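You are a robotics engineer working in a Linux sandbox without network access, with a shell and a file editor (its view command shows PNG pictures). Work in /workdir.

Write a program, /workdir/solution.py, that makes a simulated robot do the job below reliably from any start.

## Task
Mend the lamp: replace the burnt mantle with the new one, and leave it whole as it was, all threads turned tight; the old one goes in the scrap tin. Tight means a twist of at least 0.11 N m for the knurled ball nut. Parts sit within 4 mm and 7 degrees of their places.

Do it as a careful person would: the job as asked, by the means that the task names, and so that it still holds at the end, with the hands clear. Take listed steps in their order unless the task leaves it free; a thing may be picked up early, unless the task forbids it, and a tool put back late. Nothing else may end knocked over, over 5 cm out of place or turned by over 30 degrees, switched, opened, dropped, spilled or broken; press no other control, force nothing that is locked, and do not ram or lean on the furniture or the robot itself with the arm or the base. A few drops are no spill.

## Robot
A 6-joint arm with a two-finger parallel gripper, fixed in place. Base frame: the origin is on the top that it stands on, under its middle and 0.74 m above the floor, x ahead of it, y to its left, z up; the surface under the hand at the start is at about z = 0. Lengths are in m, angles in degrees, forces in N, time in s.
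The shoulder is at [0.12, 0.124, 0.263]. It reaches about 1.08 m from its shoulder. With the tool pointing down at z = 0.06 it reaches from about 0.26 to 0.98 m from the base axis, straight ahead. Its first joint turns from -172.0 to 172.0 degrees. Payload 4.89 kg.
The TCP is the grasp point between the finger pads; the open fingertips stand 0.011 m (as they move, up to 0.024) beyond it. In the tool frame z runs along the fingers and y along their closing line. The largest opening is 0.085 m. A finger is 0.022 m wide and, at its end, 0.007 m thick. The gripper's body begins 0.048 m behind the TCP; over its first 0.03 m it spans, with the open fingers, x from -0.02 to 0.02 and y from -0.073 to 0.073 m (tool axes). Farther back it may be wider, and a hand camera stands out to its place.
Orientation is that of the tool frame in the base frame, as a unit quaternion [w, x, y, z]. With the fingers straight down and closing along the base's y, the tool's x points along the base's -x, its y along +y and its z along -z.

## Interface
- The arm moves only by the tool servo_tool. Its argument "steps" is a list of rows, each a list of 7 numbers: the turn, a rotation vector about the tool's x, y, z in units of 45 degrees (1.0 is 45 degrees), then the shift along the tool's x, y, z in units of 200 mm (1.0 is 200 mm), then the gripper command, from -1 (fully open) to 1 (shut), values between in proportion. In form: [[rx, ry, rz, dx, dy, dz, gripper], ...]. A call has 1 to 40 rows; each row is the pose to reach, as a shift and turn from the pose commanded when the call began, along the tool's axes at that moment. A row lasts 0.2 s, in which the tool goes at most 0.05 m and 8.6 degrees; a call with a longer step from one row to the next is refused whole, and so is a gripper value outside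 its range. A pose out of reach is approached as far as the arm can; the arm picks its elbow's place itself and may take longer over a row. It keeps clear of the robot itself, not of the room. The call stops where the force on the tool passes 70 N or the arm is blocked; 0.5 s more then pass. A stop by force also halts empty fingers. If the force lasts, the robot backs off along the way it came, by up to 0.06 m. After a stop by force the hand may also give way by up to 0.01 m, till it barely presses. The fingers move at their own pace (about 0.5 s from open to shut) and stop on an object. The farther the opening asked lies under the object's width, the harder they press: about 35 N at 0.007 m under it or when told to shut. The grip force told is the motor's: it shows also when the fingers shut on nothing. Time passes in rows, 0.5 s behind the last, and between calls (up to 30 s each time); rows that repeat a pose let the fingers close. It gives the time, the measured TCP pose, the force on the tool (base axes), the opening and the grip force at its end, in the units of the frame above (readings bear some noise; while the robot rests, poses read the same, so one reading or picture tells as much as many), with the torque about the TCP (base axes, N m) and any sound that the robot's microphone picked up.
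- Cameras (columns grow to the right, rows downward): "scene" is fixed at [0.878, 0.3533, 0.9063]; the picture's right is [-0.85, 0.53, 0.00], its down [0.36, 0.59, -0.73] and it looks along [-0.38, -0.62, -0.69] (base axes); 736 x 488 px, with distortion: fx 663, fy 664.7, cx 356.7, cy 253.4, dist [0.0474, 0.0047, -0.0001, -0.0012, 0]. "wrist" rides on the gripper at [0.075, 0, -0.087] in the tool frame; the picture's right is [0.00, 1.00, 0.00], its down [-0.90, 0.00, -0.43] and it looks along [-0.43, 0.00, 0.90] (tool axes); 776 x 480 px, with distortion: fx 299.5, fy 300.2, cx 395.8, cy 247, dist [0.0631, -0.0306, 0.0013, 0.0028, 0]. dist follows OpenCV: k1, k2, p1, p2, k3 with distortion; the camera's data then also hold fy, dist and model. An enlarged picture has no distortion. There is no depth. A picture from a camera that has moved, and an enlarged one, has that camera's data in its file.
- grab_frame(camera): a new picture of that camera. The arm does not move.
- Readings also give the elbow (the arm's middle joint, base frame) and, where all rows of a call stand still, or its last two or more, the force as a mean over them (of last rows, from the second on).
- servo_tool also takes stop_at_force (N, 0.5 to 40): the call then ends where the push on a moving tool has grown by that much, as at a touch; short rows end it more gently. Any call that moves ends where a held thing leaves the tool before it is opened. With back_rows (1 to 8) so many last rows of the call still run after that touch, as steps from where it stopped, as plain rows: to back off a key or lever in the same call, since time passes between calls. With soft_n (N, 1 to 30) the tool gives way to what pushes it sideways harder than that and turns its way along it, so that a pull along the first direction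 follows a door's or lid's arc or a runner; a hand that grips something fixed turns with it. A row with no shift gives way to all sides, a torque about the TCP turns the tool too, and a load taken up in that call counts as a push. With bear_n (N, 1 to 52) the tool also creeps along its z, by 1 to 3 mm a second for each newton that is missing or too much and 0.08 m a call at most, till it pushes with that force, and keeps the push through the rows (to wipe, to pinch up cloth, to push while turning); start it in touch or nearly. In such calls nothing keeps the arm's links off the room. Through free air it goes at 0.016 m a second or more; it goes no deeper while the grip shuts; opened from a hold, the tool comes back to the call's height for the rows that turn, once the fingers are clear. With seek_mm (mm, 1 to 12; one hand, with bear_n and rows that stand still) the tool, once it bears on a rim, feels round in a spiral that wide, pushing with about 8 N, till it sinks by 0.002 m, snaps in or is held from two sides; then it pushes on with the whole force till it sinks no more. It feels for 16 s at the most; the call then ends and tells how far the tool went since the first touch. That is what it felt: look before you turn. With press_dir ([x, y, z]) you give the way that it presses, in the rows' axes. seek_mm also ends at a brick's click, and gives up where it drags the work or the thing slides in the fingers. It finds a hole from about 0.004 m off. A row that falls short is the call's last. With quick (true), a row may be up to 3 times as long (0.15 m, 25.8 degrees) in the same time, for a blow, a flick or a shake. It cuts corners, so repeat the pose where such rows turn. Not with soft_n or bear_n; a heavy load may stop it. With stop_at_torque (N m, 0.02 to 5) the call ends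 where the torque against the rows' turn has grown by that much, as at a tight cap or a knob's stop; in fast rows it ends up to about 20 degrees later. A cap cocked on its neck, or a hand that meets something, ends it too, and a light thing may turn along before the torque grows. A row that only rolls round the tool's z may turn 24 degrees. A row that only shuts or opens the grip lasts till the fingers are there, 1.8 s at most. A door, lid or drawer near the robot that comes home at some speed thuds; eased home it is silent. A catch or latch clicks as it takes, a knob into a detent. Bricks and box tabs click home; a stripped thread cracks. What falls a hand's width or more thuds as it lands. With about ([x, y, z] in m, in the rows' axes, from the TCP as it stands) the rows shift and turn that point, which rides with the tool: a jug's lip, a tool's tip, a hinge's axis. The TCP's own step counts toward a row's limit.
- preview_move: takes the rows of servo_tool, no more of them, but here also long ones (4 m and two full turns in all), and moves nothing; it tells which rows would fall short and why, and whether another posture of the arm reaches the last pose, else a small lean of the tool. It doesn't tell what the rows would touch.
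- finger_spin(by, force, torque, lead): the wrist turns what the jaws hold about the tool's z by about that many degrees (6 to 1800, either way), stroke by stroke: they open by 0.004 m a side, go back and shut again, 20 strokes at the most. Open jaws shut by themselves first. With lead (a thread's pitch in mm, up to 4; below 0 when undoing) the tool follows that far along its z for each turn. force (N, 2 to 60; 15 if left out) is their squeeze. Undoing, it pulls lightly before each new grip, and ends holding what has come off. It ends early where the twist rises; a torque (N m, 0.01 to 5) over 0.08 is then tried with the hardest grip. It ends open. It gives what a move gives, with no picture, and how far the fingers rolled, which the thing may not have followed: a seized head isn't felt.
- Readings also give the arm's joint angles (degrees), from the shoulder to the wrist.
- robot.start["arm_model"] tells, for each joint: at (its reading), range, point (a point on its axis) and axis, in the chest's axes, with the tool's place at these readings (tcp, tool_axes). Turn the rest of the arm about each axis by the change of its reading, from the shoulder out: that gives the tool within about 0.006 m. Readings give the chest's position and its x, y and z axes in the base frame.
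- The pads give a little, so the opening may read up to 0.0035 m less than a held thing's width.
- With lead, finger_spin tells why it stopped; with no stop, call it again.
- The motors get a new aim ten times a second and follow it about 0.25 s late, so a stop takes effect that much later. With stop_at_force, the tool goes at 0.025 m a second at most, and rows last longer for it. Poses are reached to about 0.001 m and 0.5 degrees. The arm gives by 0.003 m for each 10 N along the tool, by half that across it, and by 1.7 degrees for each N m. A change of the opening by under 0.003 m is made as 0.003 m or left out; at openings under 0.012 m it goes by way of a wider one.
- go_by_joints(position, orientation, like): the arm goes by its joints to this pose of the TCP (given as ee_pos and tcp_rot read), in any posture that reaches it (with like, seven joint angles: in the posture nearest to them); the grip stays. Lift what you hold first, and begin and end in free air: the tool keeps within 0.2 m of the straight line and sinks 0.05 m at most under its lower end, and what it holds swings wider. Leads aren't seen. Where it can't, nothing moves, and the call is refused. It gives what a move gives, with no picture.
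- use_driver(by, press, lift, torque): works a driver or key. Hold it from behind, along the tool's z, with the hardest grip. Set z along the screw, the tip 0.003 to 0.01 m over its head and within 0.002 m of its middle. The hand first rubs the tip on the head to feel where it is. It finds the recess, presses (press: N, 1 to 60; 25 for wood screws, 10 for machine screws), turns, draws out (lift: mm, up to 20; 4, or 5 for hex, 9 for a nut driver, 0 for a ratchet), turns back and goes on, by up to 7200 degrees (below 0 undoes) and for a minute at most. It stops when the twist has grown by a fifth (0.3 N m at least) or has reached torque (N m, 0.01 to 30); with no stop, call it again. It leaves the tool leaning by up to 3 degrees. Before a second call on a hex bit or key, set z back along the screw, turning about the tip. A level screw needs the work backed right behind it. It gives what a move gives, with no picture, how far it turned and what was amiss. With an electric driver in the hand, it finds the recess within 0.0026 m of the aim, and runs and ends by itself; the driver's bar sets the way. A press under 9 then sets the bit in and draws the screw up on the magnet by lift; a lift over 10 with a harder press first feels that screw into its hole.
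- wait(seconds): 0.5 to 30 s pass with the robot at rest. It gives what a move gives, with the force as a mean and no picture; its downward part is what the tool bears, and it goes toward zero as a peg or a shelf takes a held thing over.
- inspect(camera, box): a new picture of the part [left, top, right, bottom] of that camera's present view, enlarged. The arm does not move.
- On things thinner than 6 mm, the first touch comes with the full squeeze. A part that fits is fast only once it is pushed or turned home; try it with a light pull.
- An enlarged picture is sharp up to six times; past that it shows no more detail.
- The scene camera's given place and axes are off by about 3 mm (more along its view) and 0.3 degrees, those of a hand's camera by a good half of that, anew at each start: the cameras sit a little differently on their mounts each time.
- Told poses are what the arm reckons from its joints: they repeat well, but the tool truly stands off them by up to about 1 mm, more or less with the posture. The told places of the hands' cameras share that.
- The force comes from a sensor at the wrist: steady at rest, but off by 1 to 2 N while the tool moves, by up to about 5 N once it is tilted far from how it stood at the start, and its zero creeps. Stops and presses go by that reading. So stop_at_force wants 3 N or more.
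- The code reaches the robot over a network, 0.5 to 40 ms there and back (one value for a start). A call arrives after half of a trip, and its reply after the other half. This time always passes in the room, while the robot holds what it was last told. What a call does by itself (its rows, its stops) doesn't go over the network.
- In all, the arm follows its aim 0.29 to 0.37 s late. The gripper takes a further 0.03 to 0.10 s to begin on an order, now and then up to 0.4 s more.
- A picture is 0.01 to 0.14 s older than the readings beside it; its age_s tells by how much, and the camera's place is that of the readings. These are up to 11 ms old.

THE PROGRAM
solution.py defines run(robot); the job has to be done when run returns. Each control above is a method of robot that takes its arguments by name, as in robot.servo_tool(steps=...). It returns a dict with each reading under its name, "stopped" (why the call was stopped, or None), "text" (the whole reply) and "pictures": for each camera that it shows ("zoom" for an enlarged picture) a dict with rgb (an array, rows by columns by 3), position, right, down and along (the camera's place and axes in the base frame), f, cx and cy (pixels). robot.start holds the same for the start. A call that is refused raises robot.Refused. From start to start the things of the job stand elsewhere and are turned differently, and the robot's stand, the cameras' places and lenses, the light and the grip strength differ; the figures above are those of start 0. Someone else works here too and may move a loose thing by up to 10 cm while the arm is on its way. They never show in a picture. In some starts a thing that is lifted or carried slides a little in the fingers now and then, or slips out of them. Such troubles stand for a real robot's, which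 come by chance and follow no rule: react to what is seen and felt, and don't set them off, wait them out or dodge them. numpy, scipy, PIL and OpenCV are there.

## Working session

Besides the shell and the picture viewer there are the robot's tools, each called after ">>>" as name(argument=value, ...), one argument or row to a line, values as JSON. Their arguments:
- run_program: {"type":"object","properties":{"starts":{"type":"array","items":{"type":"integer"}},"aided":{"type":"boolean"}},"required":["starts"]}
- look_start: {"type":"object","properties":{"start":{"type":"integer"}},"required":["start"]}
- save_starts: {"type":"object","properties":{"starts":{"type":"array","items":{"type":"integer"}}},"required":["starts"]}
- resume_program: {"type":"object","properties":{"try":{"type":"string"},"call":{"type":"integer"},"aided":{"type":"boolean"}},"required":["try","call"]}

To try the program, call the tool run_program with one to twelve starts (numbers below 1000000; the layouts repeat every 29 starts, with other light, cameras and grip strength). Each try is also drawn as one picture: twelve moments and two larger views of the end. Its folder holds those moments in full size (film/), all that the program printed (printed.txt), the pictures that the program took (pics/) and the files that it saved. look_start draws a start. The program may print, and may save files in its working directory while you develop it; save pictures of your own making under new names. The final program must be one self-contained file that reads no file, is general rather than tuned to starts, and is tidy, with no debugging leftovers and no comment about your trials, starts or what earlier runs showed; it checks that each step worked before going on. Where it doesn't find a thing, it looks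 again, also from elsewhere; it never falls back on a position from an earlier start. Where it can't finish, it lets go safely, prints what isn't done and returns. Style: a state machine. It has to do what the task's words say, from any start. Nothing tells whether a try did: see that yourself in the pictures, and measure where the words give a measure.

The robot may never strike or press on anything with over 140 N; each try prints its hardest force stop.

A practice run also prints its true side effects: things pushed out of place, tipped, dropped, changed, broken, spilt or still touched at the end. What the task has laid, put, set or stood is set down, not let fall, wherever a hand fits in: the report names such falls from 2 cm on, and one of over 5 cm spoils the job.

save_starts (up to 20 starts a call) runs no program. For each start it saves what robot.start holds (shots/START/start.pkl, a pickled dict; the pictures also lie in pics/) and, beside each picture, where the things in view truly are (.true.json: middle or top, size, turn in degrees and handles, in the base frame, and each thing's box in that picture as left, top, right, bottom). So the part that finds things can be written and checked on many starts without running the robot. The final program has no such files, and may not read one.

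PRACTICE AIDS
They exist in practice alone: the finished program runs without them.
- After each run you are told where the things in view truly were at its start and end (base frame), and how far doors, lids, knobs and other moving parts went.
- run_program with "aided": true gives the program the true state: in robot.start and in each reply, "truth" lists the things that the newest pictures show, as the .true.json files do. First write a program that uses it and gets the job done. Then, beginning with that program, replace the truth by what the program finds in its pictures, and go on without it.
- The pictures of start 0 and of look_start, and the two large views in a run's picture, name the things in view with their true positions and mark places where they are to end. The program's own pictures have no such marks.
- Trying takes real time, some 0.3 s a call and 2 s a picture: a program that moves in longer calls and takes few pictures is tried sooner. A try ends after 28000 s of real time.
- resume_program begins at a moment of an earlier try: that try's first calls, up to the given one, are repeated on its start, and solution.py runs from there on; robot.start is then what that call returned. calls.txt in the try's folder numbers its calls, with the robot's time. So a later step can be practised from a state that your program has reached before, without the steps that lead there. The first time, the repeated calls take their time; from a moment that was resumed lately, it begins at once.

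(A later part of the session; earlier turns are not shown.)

View /tmp/m.png

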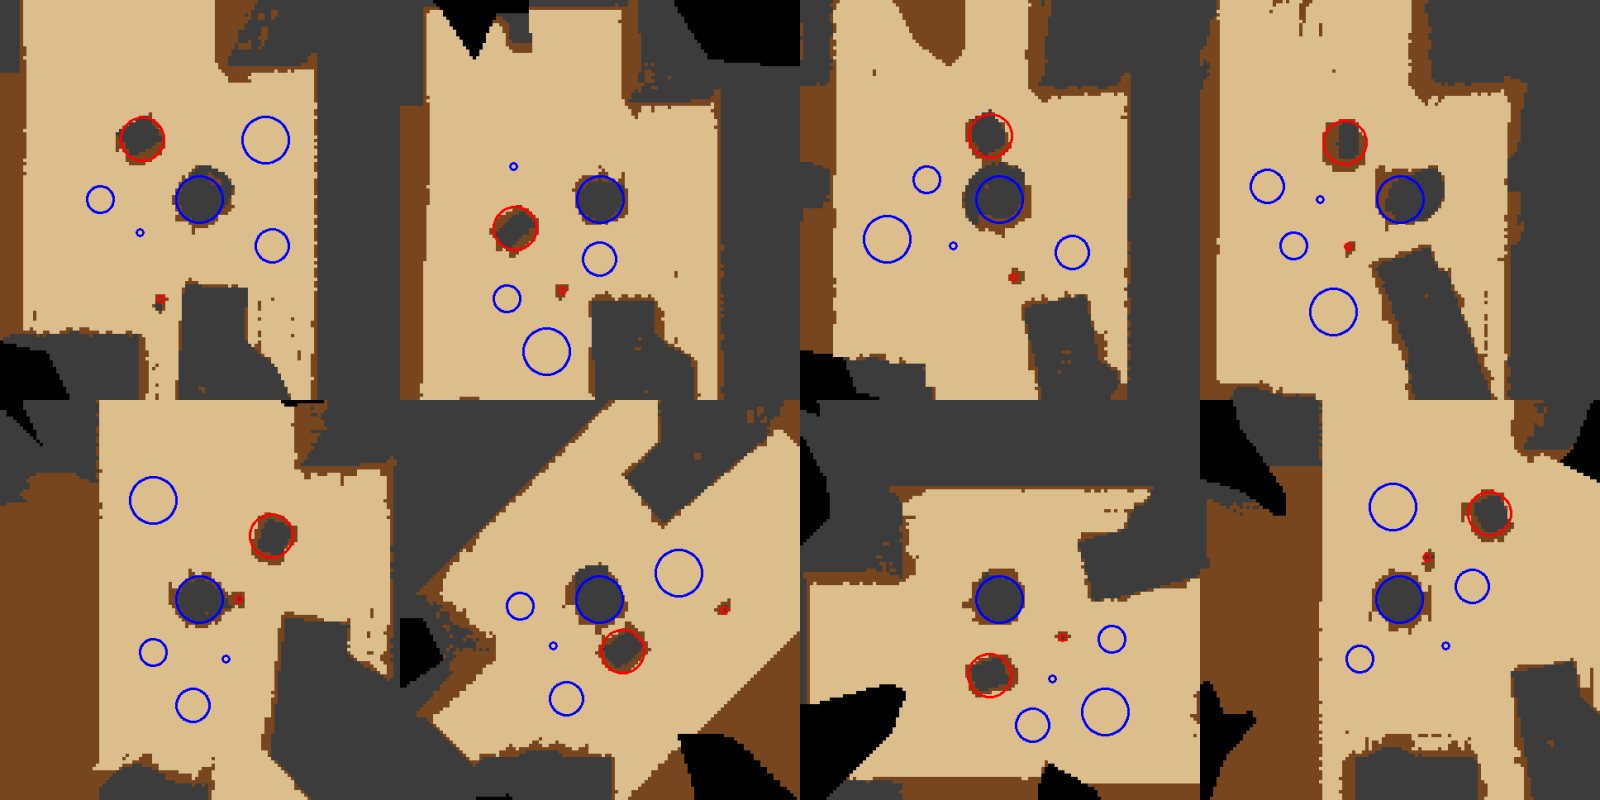

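```bash
cd /workdir && cat src/1_head.py src/2_parts.py src/3_vision.py src/4_table.py
```

```text
"""Mend the camp lamp: take it apart, exchange the burnt mantle, and put it together again.

The job is a state machine (see Job). Each state looks for its part with the hand camera,
moves it under force guard and checks the outcome; a state that fails is entered anew.
Lengths are in m, angles in degrees, forces in N, places in the base frame.
"""
from dataclasses import dataclass
from enum import Enum, auto
from functools import cached_property

import cv2
import numpy as np
from scipy import ndimage
from scipy.optimize import least_squares
from scipy.spatial import cKDTree
from scipy.spatial.transform import Rotation

UP = np.array([0.0, 0.0, 1.0])
RING = np.array([[np.cos(a), np.sin(a), 0.0] for a in np.radians(np.arange(0, 360, 5))])


class Setback(Exception):
    """A step did not work out; its state may be tried again."""


def at_height(place, z):
    return np.array([place[0], place[1], z], float)


def bearing(degrees):
    return np.array([np.cos(np.radians(degrees)), np.sin(np.radians(degrees)), 0.0])


def angle_of(vector):
    return float(np.degrees(np.arctan2(vector[1], vector[0])))


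def wrap(degrees):
    return (degrees + 180.0) % 360.0 - 180.0


def apart(a, b):
    """Level distance between places."""
    return np.linalg.norm(np.asarray(a)[..., :2] - np.asarray(b)[..., :2], axis=-1)


def turn(rotation_vector):
    return Rotation.from_rotvec(rotation_vector).as_matrix()


def facing(heading):
    """Upright axes with x along heading."""
    return turn(UP * np.radians(heading))


def tool_axes(heading, tilt=0.0):
    """Tool axes with the camera looking along heading and the fingers swung that way by tilt."""
    return facing(heading) @ turn([0.0, np.radians(180.0 - tilt), 0.0])


def tip_reach(opening):
    """How far the fingertips stand beyond the TCP at this opening."""
    link = 0.057
    return 0.024 - link + np.sqrt(link ** 2 - (opening / 2 - 0.005) ** 2)


def profile(*rings_mm):
    """The rings (radius, height) of a turned body, given in mm."""
    return np.array(rings_mm, float) / 1000.0


# ---------------------------------------------------------------- the things of the job

@dataclass(frozen=True, eq=False)
class Thing:
    name: str
    colour: str         # name of its mask in Colours
    outlines: tuple     # profiles whose outlines show from above; heights count from the foot
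    radius: float
    height: float

    @property
    def core(self):
        """Points that show in its colour."""
        return np.concatenate([RING[::9] * 0.8 * r + UP * z for r, z in self.outlines[0][1:]])


@dataclass(frozen=True, eq=False)
class Part(Thing):
    seat: float         # height of its foot on the lamp
    entry: float        # height of its foot where it meets what guides it there
    grip: tuple         # place of the TCP from its foot: ahead, to the left, up
    width: float        # what the jaws read on it
    opening: float      # opening with which the jaws pass it
    tilt: float = 0.0   # swing of the hand that keeps it off the lamp's rod
    squeeze: float = 0.0    # opening asked for to hold it

    def grip_place(self, foot, heading):
        return foot + facing(heading) @ self.grip


MANTLE = profile((11.4, 0), (11.4, 14), (11.7, 24), (11.4, 34), (8.2, 42.5), (5.2, 45))
BALL = profile((9, 0), (9, 2), (11.4, 4.5), (11.5, 14), (8.4, 19.3), (4, 21.3))
BRIM = profile((72, 7), (72, 9))

NUT = Part("ball nut", "gold", (BALL,), 0.0115, 0.0213,
           seat=0.2305, entry=0.236, grip=(0, 0, 0.0265), width=0.0228, opening=0.036)
COVER = Part("rain cover", "grey", (profile((40, 0), (40, 1.5)), profile((12, 16.5))), 0.040, 0.0165,
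             seat=0.214, entry=0.236, grip=(0, 0, 0.0325), width=0.024, opening=0.040)
HOOD = Part("hood", "teal", (BRIM, profile((27, 33))), 0.072, 0.033,
            seat=0.181, entry=0.208, grip=(0, 0, 0.0405), width=0.0535, opening=0.070)
GLOBE = Part("globe", "clear", (profile((51, 89.9), (51, 90)), profile((47.5, 90))), 0.051, 0.090,
             seat=0.098, entry=0.106, grip=(0.005, 0.049, 0.092), width=0.005, opening=0.020, tilt=-35)
BURNT, NEW = (Part(name, colour, (MANTLE,), 0.0115, 0.045, seat=0.116, entry=0.128, grip=(0, 0, 0.034),
                   width=0.0224, opening=0.036, tilt=12, squeeze=0.020)
              for name, colour in (("burnt mantle", "black"), ("new mantle", "pale")))

TIN = Thing("scrap tin", "grey", (profile((50, 0), (50, 15), (30, 15), (10, 15)),), 0.065, 0.022)
CLOSED_LAMP = Thing("lamp", "teal", (BRIM + [0, HOOD.seat],), 0.072, 0.252)
OPEN_LAMP = Thing("lamp", "grey", (profile((56.5, 98), (57.5, 106)), profile((54.5, 106))), 0.066, 0.236)
PEG = Thing("peg", "gold", (profile((9.5, 114), (9.5, 116)), profile((3, 128))), 0.0095, 0.128)
ROD_TIP = (profile((2, 236)),)
PEG_OUT = 0.0245
PITCH = 0.001
TIN_FLOOR = 0.004


# ---------------------------------------------------------------- seeing

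CAMERA_PLACE = np.array([0.0752, 0.0, -0.0877])
CAMERA_AXES = turn([0.0, np.radians(-25.5), 0.0]) @ np.array([[0, -1, 0], [1, 0, 0], [0, 0, 1]])
WOOD = np.array([165.0, 135.0, 100.0])


class View:
    """A picture with its camera; for the hand camera also with the tool's pose and opening."""

    def __init__(self, picture, tcp=None, opening=None, mount=np.zeros(6)):
        self.rgb = cv2.GaussianBlur(picture["rgb"].astype(np.float32), (0, 0), 0.8)
        self.focal = np.array([picture["f"], picture.get("fy", picture["f"])])
        self.middle = np.array([picture["cx"], picture["cy"]])
        self.dist = np.array(picture.get("dist", np.zeros(5)), float)
        self.place = np.array(picture["position"], float)
        self.axes = np.stack([picture["right"], picture["down"], picture["along"]], axis=1)
        self.hidden = np.zeros(self.rgb.shape[:2], np.uint8)
        if tcp is not None:
            self.tcp, self.tool = np.array(tcp, float), self.axes @ CAMERA_AXES.T
            self.remount(mount)
            self.hide_fingers(opening)

    def remount(self, mount):
        """Apply the camera's shift and turn on its mount, given in the tool's axes."""
        self.place = self.tcp + self.tool @ (CAMERA_PLACE + mount[:3])
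        self.axes = self.tool @ turn(mount[3:]) @ CAMERA_AXES

    def hide_fingers(self, opening):
        inner, tip = opening / 2 - 0.0005, tip_reach(opening)
        slices = [(0.012, inner, inner + 0.010, tip),
                  (0.013, inner, inner + 0.019, tip - 0.030),
                  (0.017, inner, inner + 0.040, tip - 0.047),
                  (0.022, 0.0, 0.076, -0.070)]
        for side in (-1, 1):
            for pair in zip(slices, slices[1:]):
                corners = [(x, side * y, z) for half, near, far, z in pair
                           for x in (-half, half) for y in (near, far)]
                self.hide(self.tcp + np.array(corners) @ self.tool.T)

    def hide(self, points, margin=1):
        hull = cv2.convexHull(self.project(points).astype(np.int32))
        cv2.fillConvexPoly(self.hidden, hull, 1)
        cv2.polylines(self.hidden, [hull], True, 1, 2 * margin)

    @cached_property
    def colours(self):
        return Colours(self.rgb)

    def project(self, points):
        local = (np.asarray(points) - self.place) @ self.axes
        depth = np.maximum(local[..., 2], 1e-6)
        x, y = local[..., 0] / depth, local[..., 1] / depth
        k1, k2, p1, p2, _ = self.dist
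        r2 = np.minimum(x * x + y * y, 2.8)
        scale = 1 + k1 * r2 + k2 * r2 * r2
        bent = [x * scale + 2 * p1 * x * y + p2 * (r2 + 2 * x * x),
                y * scale + 2 * p2 * x * y + p1 * (r2 + 2 * y * y)]
        return np.clip(np.stack(bent, axis=-1) * self.focal + self.middle, -5000, 5000)

    def cast(self, pixels, z):
        """Where the rays through these pixels meet the level z."""
        flat = (np.asarray(pixels, float).reshape(-1, 1, 2) - self.middle) / self.focal
        flat = cv2.undistortPoints(flat, np.eye(3), self.dist).reshape(-1, 2)
        rays = np.column_stack([flat, np.ones(len(flat))]) @ self.axes.T
        return self.place + rays * ((z - self.place[2]) / np.minimum(rays[:, 2:], -1e-3))

    def sees(self, pixels):
        rows, columns = self.hidden.shape
        inside = ((pixels >= 2) & (pixels <= [columns - 3, rows - 3])).all(axis=-1)
        return inside & (self.pick(self.hidden, pixels) == 0)

    @staticmethod
    def pick(image, pixels):
        column = np.clip(np.rint(pixels[..., 0]).astype(int), 0, image.shape[1] - 1)
        row = np.clip(np.rint(pixels[..., 1]).astype(int), 0, image.shape[0] - 1)
        return image[row, column]

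    def share(self, colour, points):
        """The share of the visible ones of these points (last axis but one) that have this colour."""
        pixels = self.project(points)
        seen = self.sees(pixels)
        hits = (self.pick(getattr(self.colours, colour), pixels) & seen).sum(axis=-1)
        return hits / np.maximum(seen.sum(axis=-1), 0.3 * seen.shape[-1])

    def pixels_per_m(self, point):
        return self.focal[0] / max((point - self.place) @ self.axes[:, 2], 0.02)


class Colours:
    """Masks of a view's pixels by colour, judged against the wood that shows in it."""

    def __init__(self, rgb):
        rgb = cv2.GaussianBlur(rgb, (0, 0), 0.8) + 4.0
        red, green, blue = np.moveaxis(rgb, -1, 0)
        woody = (red > 1.25 * blue) & (red < 2.3 * blue) & (red > 1.06 * green) & (green > 60)
        wood = np.median(rgb[woody], axis=0) if woody.mean() > 0.03 else WOOD
        warmth = np.log(red / blue) / np.log(wood[0] / wood[2])
        greenness = np.log(green / red * wood[0] / wood[1])
        self.light = green / wood[1]
        self.teal = (green > 1.25 * red) & (blue > 1.25 * red)
        self.gold = (warmth > 1.9) & (greenness < 0.08)
        self.wood = (warmth > 0.55) & (greenness < 0.12) & (self.light > 0.4) & ~self.gold
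        self.grey = ~(self.teal | self.gold | self.wood)
        self.black = self.grey & (self.light < 0.4)
        self.pale = self.grey & (self.light > 0.6)
        self.clear = ~self.teal


@dataclass
class Match:
    place: np.ndarray       # of the thing's foot
    axes: np.ndarray
    support: float          # share of its visible outline that lies on edges
    points: np.ndarray      # those outline points, in its own frame
    normals: np.ndarray
    edges: np.ndarray       # the pixels of their edges


def trace(view, rings, place, axes, count):
    """Points round the outline of a turned body, in its own frame, and the normals in the view."""
    points = np.concatenate([RING * radius + UP * z for radius, z in rings])
    pixels = view.project(place + points @ axes.T)
    loop = cv2.convexHull(pixels.astype(np.float32), returnPoints=False)[:, 0]
    loop = np.append(loop, loop[0])
    sides = np.diff(pixels[loop], axis=0)
    lengths = np.linalg.norm(sides, axis=1) + 1e-9
    ends = np.cumsum(lengths)
    along = (np.arange(count) + 0.5) / count * ends[-1]
    k = np.searchsorted(ends, along)
    back = ((ends[k] - along) / lengths[k])[:, None]
    normals = sides[k][:, ::-1] * [1, -1] / lengths[k, None]
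    return points[loop[k]] * back + points[loop[k + 1]] * (1 - back), normals


def trace_all(view, outlines, place, axes, count):
    traces = [trace(view, rings, place, axes, count) for rings in outlines]
    return np.concatenate([t[0] for t in traces]), np.concatenate([t[1] for t in traces])


def find_edges(view, pixels, normals, reach):
    """The offset along each normal of the best edge within reach pixels, and its strength."""
    offsets = np.arange(-reach - 1.5, reach + 1.6, 0.5)
    line = (pixels[:, None] + offsets[None, :, None] * normals[:, None]).astype(np.float32)
    along = normals[:, None, ::-1].astype(np.float32) * np.float32([1.5, -1.5])
    colour = sum(cv2.remap(view.rgb, line + k * along, None, cv2.INTER_LINEAR) for k in (-1, 0, 1))
    slope = np.linalg.norm(colour[:, 4:] - colour[:, :-4], axis=-1) / 6
    offsets = offsets[2:-2]
    peak = np.zeros_like(slope)
    inner = slope[:, 1:-1]
    peak[:, 1:-1] = inner * ((inner >= slope[:, :-2]) & (inner >= slope[:, 2:]))
    best = np.argmax(np.sqrt(peak) * np.exp(-0.5 * (offsets / reach) ** 2), axis=1)
    best, rows = np.clip(best, 1, len(offsets) - 2), np.arange(len(best))
    before, here, after = (slope[rows, best + k] for k in (-1, 0, 1))
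    fine = 0.25 * (after - before) / np.maximum(2 * here - before - after, 1e-3)
    return offsets[best] + np.clip(fine, -0.5, 0.5), peak[rows, best]


def fit(view, outlines, place, axes=np.eye(3), reach=0.003, shift=(0.01, 0.01, 0.0003), lean=(0, 0)):
    """Lay a turned body's outlines on the view's edges, starting within reach of its place.

    shift (along its axes) and lean (about its x and y) tell how far it may be from that pose.
    """
    spread = np.array([*shift, *np.radians(lean)])
    pose = np.zeros(5)
    scale = view.pixels_per_m(place + axes[:, 2] * outlines[0][-1][1])
    tight = max(1.5, 0.0005 * scale)

    def posed(pose):
        values = pose * spread
        return place + axes @ values[:3], axes @ turn([values[3], values[4], 0.0])

    def pixels_of(points, pose):
        foot, frame = posed(pose)
        return view.project(foot + points @ frame.T)

    for span in np.geomspace(max(reach * scale, 2 * tight), 1.5 * tight, 6):
        points, normals = trace_all(view, outlines, *posed(pose), 120)
        pixels = pixels_of(points, pose)
        offsets, strength = find_edges(view, pixels, normals, span)
        visible = view.sees(pixels)
        found = visible & (strength > 1.5)
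        edges = pixels + normals * offsets[:, None]
        slopes = np.stack([((pixels_of(points, pose + 1e-3 * step) - pixels) * normals).sum(1) / 1e-3
                           for step in np.eye(5)], axis=1)
        change = np.zeros(5)
        for _ in range(8):
            miss = offsets - slopes @ change
            weight = found / (1 + (miss / (0.25 * span)) ** 2) ** 2 / tight ** 2
            change = np.linalg.solve(slopes.T @ (slopes * weight[:, None]) + np.eye(5),
                                     slopes.T @ (weight * offsets) - pose)
        pose = pose + change
    good = found & (np.abs(offsets - slopes @ change) < 0.8 * tight)
    support = good.sum() / max(visible.sum(), 0.3 * len(visible))
    return Match(*posed(pose), support, points[good], normals[good], edges[good])


def grid_round(centre, span, step):
    ticks = np.arange(-span, span + step / 2, step)
    x, y = np.meshgrid(ticks, ticks, indexing="ij")
    return np.asarray(centre) + np.stack([x, y, np.zeros_like(x)], axis=-1)


def peaks(places, scores, count, gap):
    """The places of the highest scores, at least gap apart."""
    places, scores, best = places.reshape(-1, 3), scores.ravel().copy(), []
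    while len(best) < count and scores.max() > 0:
        best.append(places[np.argmax(scores)])
        scores[apart(places, best[-1]) < gap] = 0
    return best


def ring_guesses(view, thing, centre, span):
    """Places within span of centre at which the rings of a wide thing lie on edges."""
    step, votes = 0.001, 0.0
    for radius, z in (rings[-1] for rings in thing.outlines):
        size = int(round(radius / step)) + 3
        pixels = view.project(grid_round(centre + UP * z, span + size * step, step))
        level = cv2.remap(view.rgb, pixels.astype(np.float32), None, cv2.INTER_LINEAR)
        level = cv2.GaussianBlur(level, (0, 0), 0.8)
        dx, dy = np.gradient(level, axis=(0, 1))
        swirl = ((dx + 1j * dy) ** 2).sum(axis=-1)
        swirl = swirl / (np.abs(swirl) + 6.0) * view.sees(pixels)
        x, y = np.mgrid[-size:size + 1, -size:size + 1]
        band = np.exp(-0.5 * ((np.hypot(x, y) - radius / step) / 0.8) ** 2)
        kernel = band / band.sum() * np.exp(2j * np.arctan2(y, x))
        vote = sum(cv2.filter2D(side(swirl).astype(np.float32), -1, side(kernel))
                   for side in (np.real, np.imag))
        votes = votes + vote[size:-size, size:-size]
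    return peaks(grid_round(centre, span, step), votes, 4, 0.004)


def colour_guesses(views, thing, centre, span):
    """Places within span of centre at which a patch of the thing's colour shows amid the table."""
    places = grid_round(centre, span, max(span / 120, 0.0015))
    feet, scores = places[..., None, :], 0.0
    surround = RING[::6] * (thing.radius + 0.022) + UP * thing.height / 2
    for view in views:
        patch = view.share(thing.colour, feet + thing.core)
        amid = 1 - view.share(thing.colour, feet + surround)
        scores = scores + patch * amid * (0.5 + 0.5 * view.share("wood", feet + surround))
        scores = scores - 0.5 * view.share("wood", feet + thing.core)
    scores = ndimage.gaussian_filter(scores, thing.radius / 6 / apart(places[0, 0], places[0, 1]))
    return peaks(places, scores - 0.3, 3, 2 * thing.radius)


def best_match(view, thing, matches):
    """The best of those matches that have both the thing's outline and its colour, or None."""
    sound = [match for match in matches if match.support > 0.6
             and view.share(thing.colour, match.place + thing.core @ match.axes.T) > 0.5]
    return max(sound, key=lambda match: match.support, default=None)


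def spot(view, thing, centre, span):
    """The place of an upright thing within span of centre, or None."""
    if thing is TIN:
        return next(iter(colour_guesses([view], thing, centre, span)), None)
    if thing.radius > 0.03:
        guesses, reach = ring_guesses(view, thing, centre, span), 0.0012
    else:
        guesses, reach = colour_guesses([view], thing, centre, span), 0.003
    match = best_match(view, thing, [fit(view, thing.outlines, guess, reach=reach) for guess in guesses])
    return match and at_height(match.place, centre[2])


def lamp_likeness(view, places):
    """How well the colours of a whole lamp show at these places, from 0 to 1."""
    places, ring = places[..., None, :], RING[::6]
    hood = view.share("teal", places + ring * 0.062 + UP * 0.190)
    cover = view.share("grey", places + ring * 0.028 + UP * 0.219)
    nut = view.share("gold", places + ring[::2] * 0.006 + UP * 0.243)
    tank = view.share("teal", places + ring * 0.050 + UP * 0.030)
    beside = view.share("teal", places + ring * 0.100 + UP * 0.215)
    return (2 * hood + cover + nut + tank - beside) / 5


def calibrate(groups):
    """The camera's shift and turn on its mount, from groups of (view, match) of one standing thing."""
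    spread = np.array([0.002] * 3 + [np.radians(0.25)] * 3)

    def misses(values):
        mount, parts = values[:6] * spread, [values[:6]]
        for group, offset in zip(groups, values[6:].reshape(-1, 3)):
            foot = at_height(group[0][1].place, 0.0) + offset * [0.003, 0.003, 0.0004]
            parts.append(offset)
            for view, match in group:
                view.remount(mount)
                pixels = view.project(foot + match.points)
                parts.append(((pixels - match.edges) * match.normals).sum(axis=1))
        return np.concatenate(parts)

    solution = least_squares(misses, np.zeros(6 + 3 * len(groups)), loss="soft_l1", f_scale=2.0)
    misses(solution.x)
    return solution.x[:6] * spread


class Table:
    """What the views show of the table round the lamp: its bare top and what stands on it."""

    CELL = 0.01
    LEVELS = UP * np.arange(0.02, 0.29, 0.03)[:, None]

    def __init__(self, lamp):
        self.seeds = lamp + RING * 0.15
        self.cells = grid_round(lamp, 0.6, self.CELL)
        self.seen, self.wood, self.top, self.taken = np.zeros((4, *self.cells.shape[:2]), bool)
        self.air = np.zeros((*self.seen.shape, len(self.LEVELS)), bool)

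    def add(self, view):
        wood = ndimage.binary_opening(view.colours.wood, np.ones((5, 5)))
        pixels = view.project(self.cells)
        seen = view.sees(pixels)
        self.seen |= seen
        self.wood |= seen & view.pick(wood, pixels)
        self.top |= seen & view.pick(self.top_in(view, wood), pixels)
        self.taken[seen] = ~view.pick(wood, pixels)[seen]
        pixels = view.project(self.cells[..., None, :] + self.LEVELS)
        self.air |= view.sees(pixels) & view.pick(wood, pixels)

    def top_in(self, view, wood):
        """The wood that joins the lamp's surroundings with no edge between, unlike the floor."""
        shade = cv2.GaussianBlur(np.log(view.colours.light), (0, 0), 1.0)
        plain = wood & (np.hypot(*np.gradient(shade)) < 0.02)
        regions, _ = ndimage.label(ndimage.binary_opening(plain, np.ones((9, 9))))
        pixels = view.project(self.seeds)
        votes = np.bincount(view.pick(regions, pixels)[view.sees(pixels)], minlength=1)
        votes[0] = 0
        return np.isin(regions, np.flatnonzero(votes >= 6))

    def forbid(self, place):
        self.top &= apart(self.cells, place) > 0.03

    def is_amid(self, place, radius):
        """Whether the table's top shows round this place."""
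        ring = np.abs(apart(self.cells, place) - radius) < self.CELL
        return ring.any() and self.top[ring].mean() > 0.4

    def room(self):
        """For each cell, the distance to the table's edge or the nearest thing, of old or of late."""
        top = ndimage.binary_closing(self.top, np.ones((2, 2)))
        return tuple(ndimage.distance_transform_edt(free) * self.CELL for free in (top, top & ~self.taken))

    def clutter(self, known):
        """Points that may lie in tall things other than the known ones (pairs of foot and radius)."""
        covered = self.seen & ~self.wood
        for foot, radius in known:
            covered &= apart(self.cells, foot) > radius + 0.04
        covered = ndimage.binary_opening(covered, np.ones((4, 4)))
        near = ndimage.binary_dilation(covered, iterations=2)
        return (self.cells[..., None, :] + self.LEVELS)[near[..., None] & ~self.air]
```

```bash
cd /workdir && cat src/5_arm.py
```

```text
# ---------------------------------------------------------------- moving

SHOULDER = np.array([0.06, 0.0, 0.263])
UPPER_ARM, FOREARM = 0.425, 0.392
HAND_BALLS = np.array([(0, 0.015, -0.005, 0.018), (0, -0.015, -0.005, 0.018), (0, 0.04, -0.055, 0.03),
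                       (0, -0.04, -0.055, 0.03), (0.08, 0, -0.102, 0.032), (0, 0, -0.11, 0.055),
                       (0, 0, -0.17, 0.045), (0, 0, -0.242, 0.06)])
OVER_ALL = 0.285    # nothing on the table stands higher
LOOK_HEIGHT = 0.31
SURVEY_HEIGHT = 0.46


class Posture:
    """The arm for tool poses at some places: balls round its links, its roll joint, its reach."""

    def __init__(self, places, heading, tilt):
        axes, places = tool_axes(heading, tilt), np.atleast_2d(places)
        hand = places[:, None] + HAND_BALLS[:, :3] @ axes.T
        wrist = hand[:, -1]
        out, span = wrist - SHOULDER, apart(wrist, SHOULDER)
        swing = np.arctan2(out[:, 1], out[:, 0]) - np.arcsin(np.minimum(0.134 / span, 1))
        left = np.column_stack([-np.sin(swing), np.cos(swing), np.zeros_like(swing)])
        back = np.cross(left, axes[:, 2])
        back /= np.linalg.norm(back, axis=1, keepdims=True)
        knuckle = wrist + 0.1 * back
        end = knuckle - 0.127 * left
        stretch = np.linalg.norm(end - SHOULDER, axis=1, keepdims=True)
        along = (end - SHOULDER) / stretch
        run = (UPPER_ARM ** 2 - FOREARM ** 2 + stretch ** 2) / (2 * stretch)
        rise = np.sqrt(np.maximum(UPPER_ARM ** 2 - run ** 2, 0))
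        elbow = SHOULDER + run * along + rise * np.cross(along, left)
        links = [knuckle, (knuckle + end) / 2] + [end + (elbow - end) * k / 6 for k in range(6)]
        self.centres = np.concatenate([hand, np.stack(links, axis=1)], axis=1)
        self.radii = np.append(HAND_BALLS[:, 3], [0.06] * 3 + [0.05] * 5)
        self.roll = np.degrees(np.arctan2(np.cross(back, axes[:, 0]) @ axes[:, 2], back @ axes[:, 0]))
        self.sound = (span > 0.28) & (stretch[:, 0] < 0.805) & (np.abs(self.roll) < 168)


class Hold:
    """Where a part sits in the fingers, in the tool's axes."""

    def __init__(self, part, arm, foot):
        self.part, self.seen = part, False
        self.offset = arm.axes.T @ (foot - arm.place)
        self.offset[1] = -part.grip[1]
        self.axes = arm.axes.T @ facing(arm.heading)

    def outline(self, tcp, tool):
        rings = np.concatenate(self.part.outlines)
        points = np.concatenate([RING[::3] * radius + UP * z for radius, z in rings])
        return tcp + (self.offset + points @ self.axes.T) @ tool.T

    def watch(self, view):
        """Measure the hold in a view, first as it was, then as if it had slid."""
        foot, axes = view.tcp + view.tool @ self.offset, view.tool @ self.axes
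        outlines = self.part.outlines
        match = fit(view, outlines, foot, axes, 0.0015, (0.001, 0.0003, 0.0003))
        if match.support < 0.75 or apart(match.place, foot) > 0.0012:
            slid = [fit(view, outlines, foot, axes, reach, (0.003, 0.0005, 0.004), (0.5, 5))
                    for reach in (0.003, 0.008)]
            match = best_match(view, self.part, slid)
        self.seen = match is not None
        if self.seen:
            self.offset = view.tool.T @ (match.place - view.tcp)
            self.axes = view.tool.T @ match.axes
        if self.part is not GLOBE:
            view.hide(self.outline(view.tcp, view.tool), margin=6)

    @property
    def upright_tilt(self):
        """The hand's tilt at which the part stands upright."""
        return float(np.degrees(np.arctan2(-self.axes[0, 2], -self.axes[2, 2])))


class Arm:
    """The robot's controls in the base frame; the tool's turn is given as heading and tilt."""

    def __init__(self, robot):
        self.robot, self.reading = robot, robot.start
        self.opening = robot.start["width"]
        self.mount = np.zeros(6)
        self.hold = None

    @property
    def place(self):
        return np.array(self.reading["ee_pos"], float)

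    @property
    def axes(self):
        return Rotation.from_quat(np.roll(self.reading["tcp_rot"], -1)).as_matrix()

    @property
    def heading(self):
        return wrap(angle_of(self.axes[:, 1]) - 90.0)

    @property
    def tilt(self):
        return float(np.degrees(np.arcsin(self.axes[:, 2] @ bearing(self.heading))))

    @property
    def roll_joint(self):
        return self.reading["joint angles"][-1]

    @property
    def travel_height(self):
        hang = -(self.axes @ self.hold.offset)[2] if self.hold else 0.0
        return max(OVER_ALL + hang, LOOK_HEIGHT)

    def servo(self, rows, **guard):
        """Run rows of a turn and a shift in the tool's axes; tells whether the guard stopped them."""
        jaws = float(np.clip(1 - 2 * self.opening / 0.085, -1, 1))
        steps = [[*(np.array(row) / [45, 45, 45, 0.2, 0.2, 0.2]).tolist(), jaws] for row in rows]
        self.reading = self.robot.servo_tool(steps=steps, **guard)
        stop = self.reading["stopped"]
        if self.hold and not self.grips(self.hold.part):
            raise Setback("it left the fingers")
        if stop and (not guard or "blocked" in stop):
            raise Setback(f"the arm was stopped: {stop}")
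        return bool(stop)

    def rest(self, rows=2):
        self.servo([np.zeros(6)] * rows)

    def move(self, place, heading=None, tilt=None, step=0.04, force=None):
        """Go straight to a pose; with force, stop at a touch and tell whether there was one."""
        start, first_heading, first_tilt = self.place, self.heading, self.tilt
        heading = first_heading if heading is None else heading
        tilt = first_tilt if tilt is None else tilt
        swing = wrap(heading - first_heading)
        if abs(swing) > 1:
            swing += 360 * round((self.roll_joint - swing - Posture(place, heading, tilt).roll[0]) / 360)
        turning = np.hypot(swing, tilt - first_tilt)
        count = int(np.ceil(max(np.linalg.norm(place - start) / step, turning / 8, 1)))
        calls = int(np.ceil(count / (20 if turning > 160 else 39)))
        for shares in np.array_split(np.arange(1, count + 1) / count, calls):
            here, frame, rows = self.place, self.axes, []
            for share in shares:
                axes = tool_axes(first_heading + share * swing, first_tilt + share * (tilt - first_tilt))
                rows.append([*Rotation.from_matrix(frame.T @ axes).as_rotvec(degrees=True),
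                             *frame.T @ (start + share * (place - start) - here)])
            if self.servo(rows + rows[-1:], **({"stop_at_force": force} if force else {})):
                return True
        if np.linalg.norm(self.place - place) > 0.006:
            raise Setback("the arm fell short of its aim")
        return False

    def rise(self, height=None):
        height = self.travel_height if height is None else height
        if self.place[2] < height - 0.003:
            self.move(at_height(self.place, height), step=0.03)

    def go(self, place, heading, tilt=0.0):
        """Cross to a place over all that stands about, and come down on it feeling the way."""
        turning = np.hypot(wrap(heading - self.heading), tilt - self.tilt)
        if turning > 10 or apart(place, self.place) > 0.09:
            self.rise()
        level = max(place[2], min(self.place[2], self.travel_height))
        self.move(at_height(place, level), heading, tilt)
        if level > place[2] + 0.002 and self.move(place, heading, tilt, step=0.015, force=6):
            raise Setback("something is in the hand's way")
        self.move(place, heading, tilt)

    def roll(self, degrees, sink=0.0, pace=23.0, **guard):
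        """Turn about the tool's axis, clockwise from above; tells whether the guard stopped it."""
        count = max(int(np.ceil(abs(degrees) / pace)), 1)
        return self.servo([np.array([0, 0, degrees, 0, 0, sink]) * k / count
                           for k in range(1, count + 1)], **guard)

    def set_jaws(self, opening):
        if opening != self.opening:
            self.opening = opening
            self.rest()

    def grips(self, part):
        return abs(self.reading["width"] - part.width) < 0.0038 and self.reading["grip_force"] > 2

    def grasp(self, part):
        self.set_jaws(part.squeeze)
        if part.squeeze and self.reading["grip_force"] < 12:
            self.set_jaws(part.squeeze - 0.003)
        if not self.grips(part):
            self.set_jaws(part.opening)
            raise Setback(f"the jaws did not close on the {part.name}")

    def release(self, part):
        self.hold = None
        self.set_jaws(part.opening)

    def feel(self, name, count):
        """The mean of several readings of the force or the torque, at rest."""
        values = []
        for _ in range(count):
            self.rest(1)
            values.append(self.reading[name])
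        return np.mean(values, axis=0)

    def aim(self, point, height, heading, tilt=0.0):
        """The TCP's place at this height from which the camera sees point clear of the fingers' load."""
        above = np.radians(15 + 230 * (self.hold.part.radius if self.hold else 0.0))
        axes = tool_axes(heading, tilt)
        ray, camera = axes @ CAMERA_AXES @ [0, -np.sin(above), np.cos(above)], axes @ CAMERA_PLACE
        return point - camera - ray * (point[2] - height - camera[2]) / ray[2]

    def look(self, points=None):
        """A view from the hand camera: the whole of it, or enlarged on these points and the load."""
        if points is None:
            picture = self.robot.grab_frame(camera="wrist")["pictures"]["wrist"]
        else:
            if self.hold:
                points = np.concatenate([points, self.hold.outline(self.place, self.axes)])
            picture = self.robot.inspect(camera="wrist", box=self.box_round(points))["pictures"]["zoom"]
        view = View(picture, self.place, self.reading["width"], self.mount)
        if self.hold:
            self.hold.watch(view)
        return view

    def box_round(self, points):
        lens = self.robot.start["pictures"]["wrist"]
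        whole = np.array(lens["rgb"].shape[1::-1])
        local = ((points - self.place) @ self.axes - CAMERA_PLACE) @ CAMERA_AXES
        pixels = local[:, :2] / local[:, 2:] * lens["f"] + [lens["cx"], lens["cy"]]
        low, high = pixels.min(axis=0) - 12, pixels.max(axis=0) + 12
        size = whole * np.clip(((high - low) / whole).max(), 0.2, 0.9)
        corner = np.clip((low + high - size) / 2, 0, whole - size)
        return [int(value) for value in (*corner, *(corner + size))]
```

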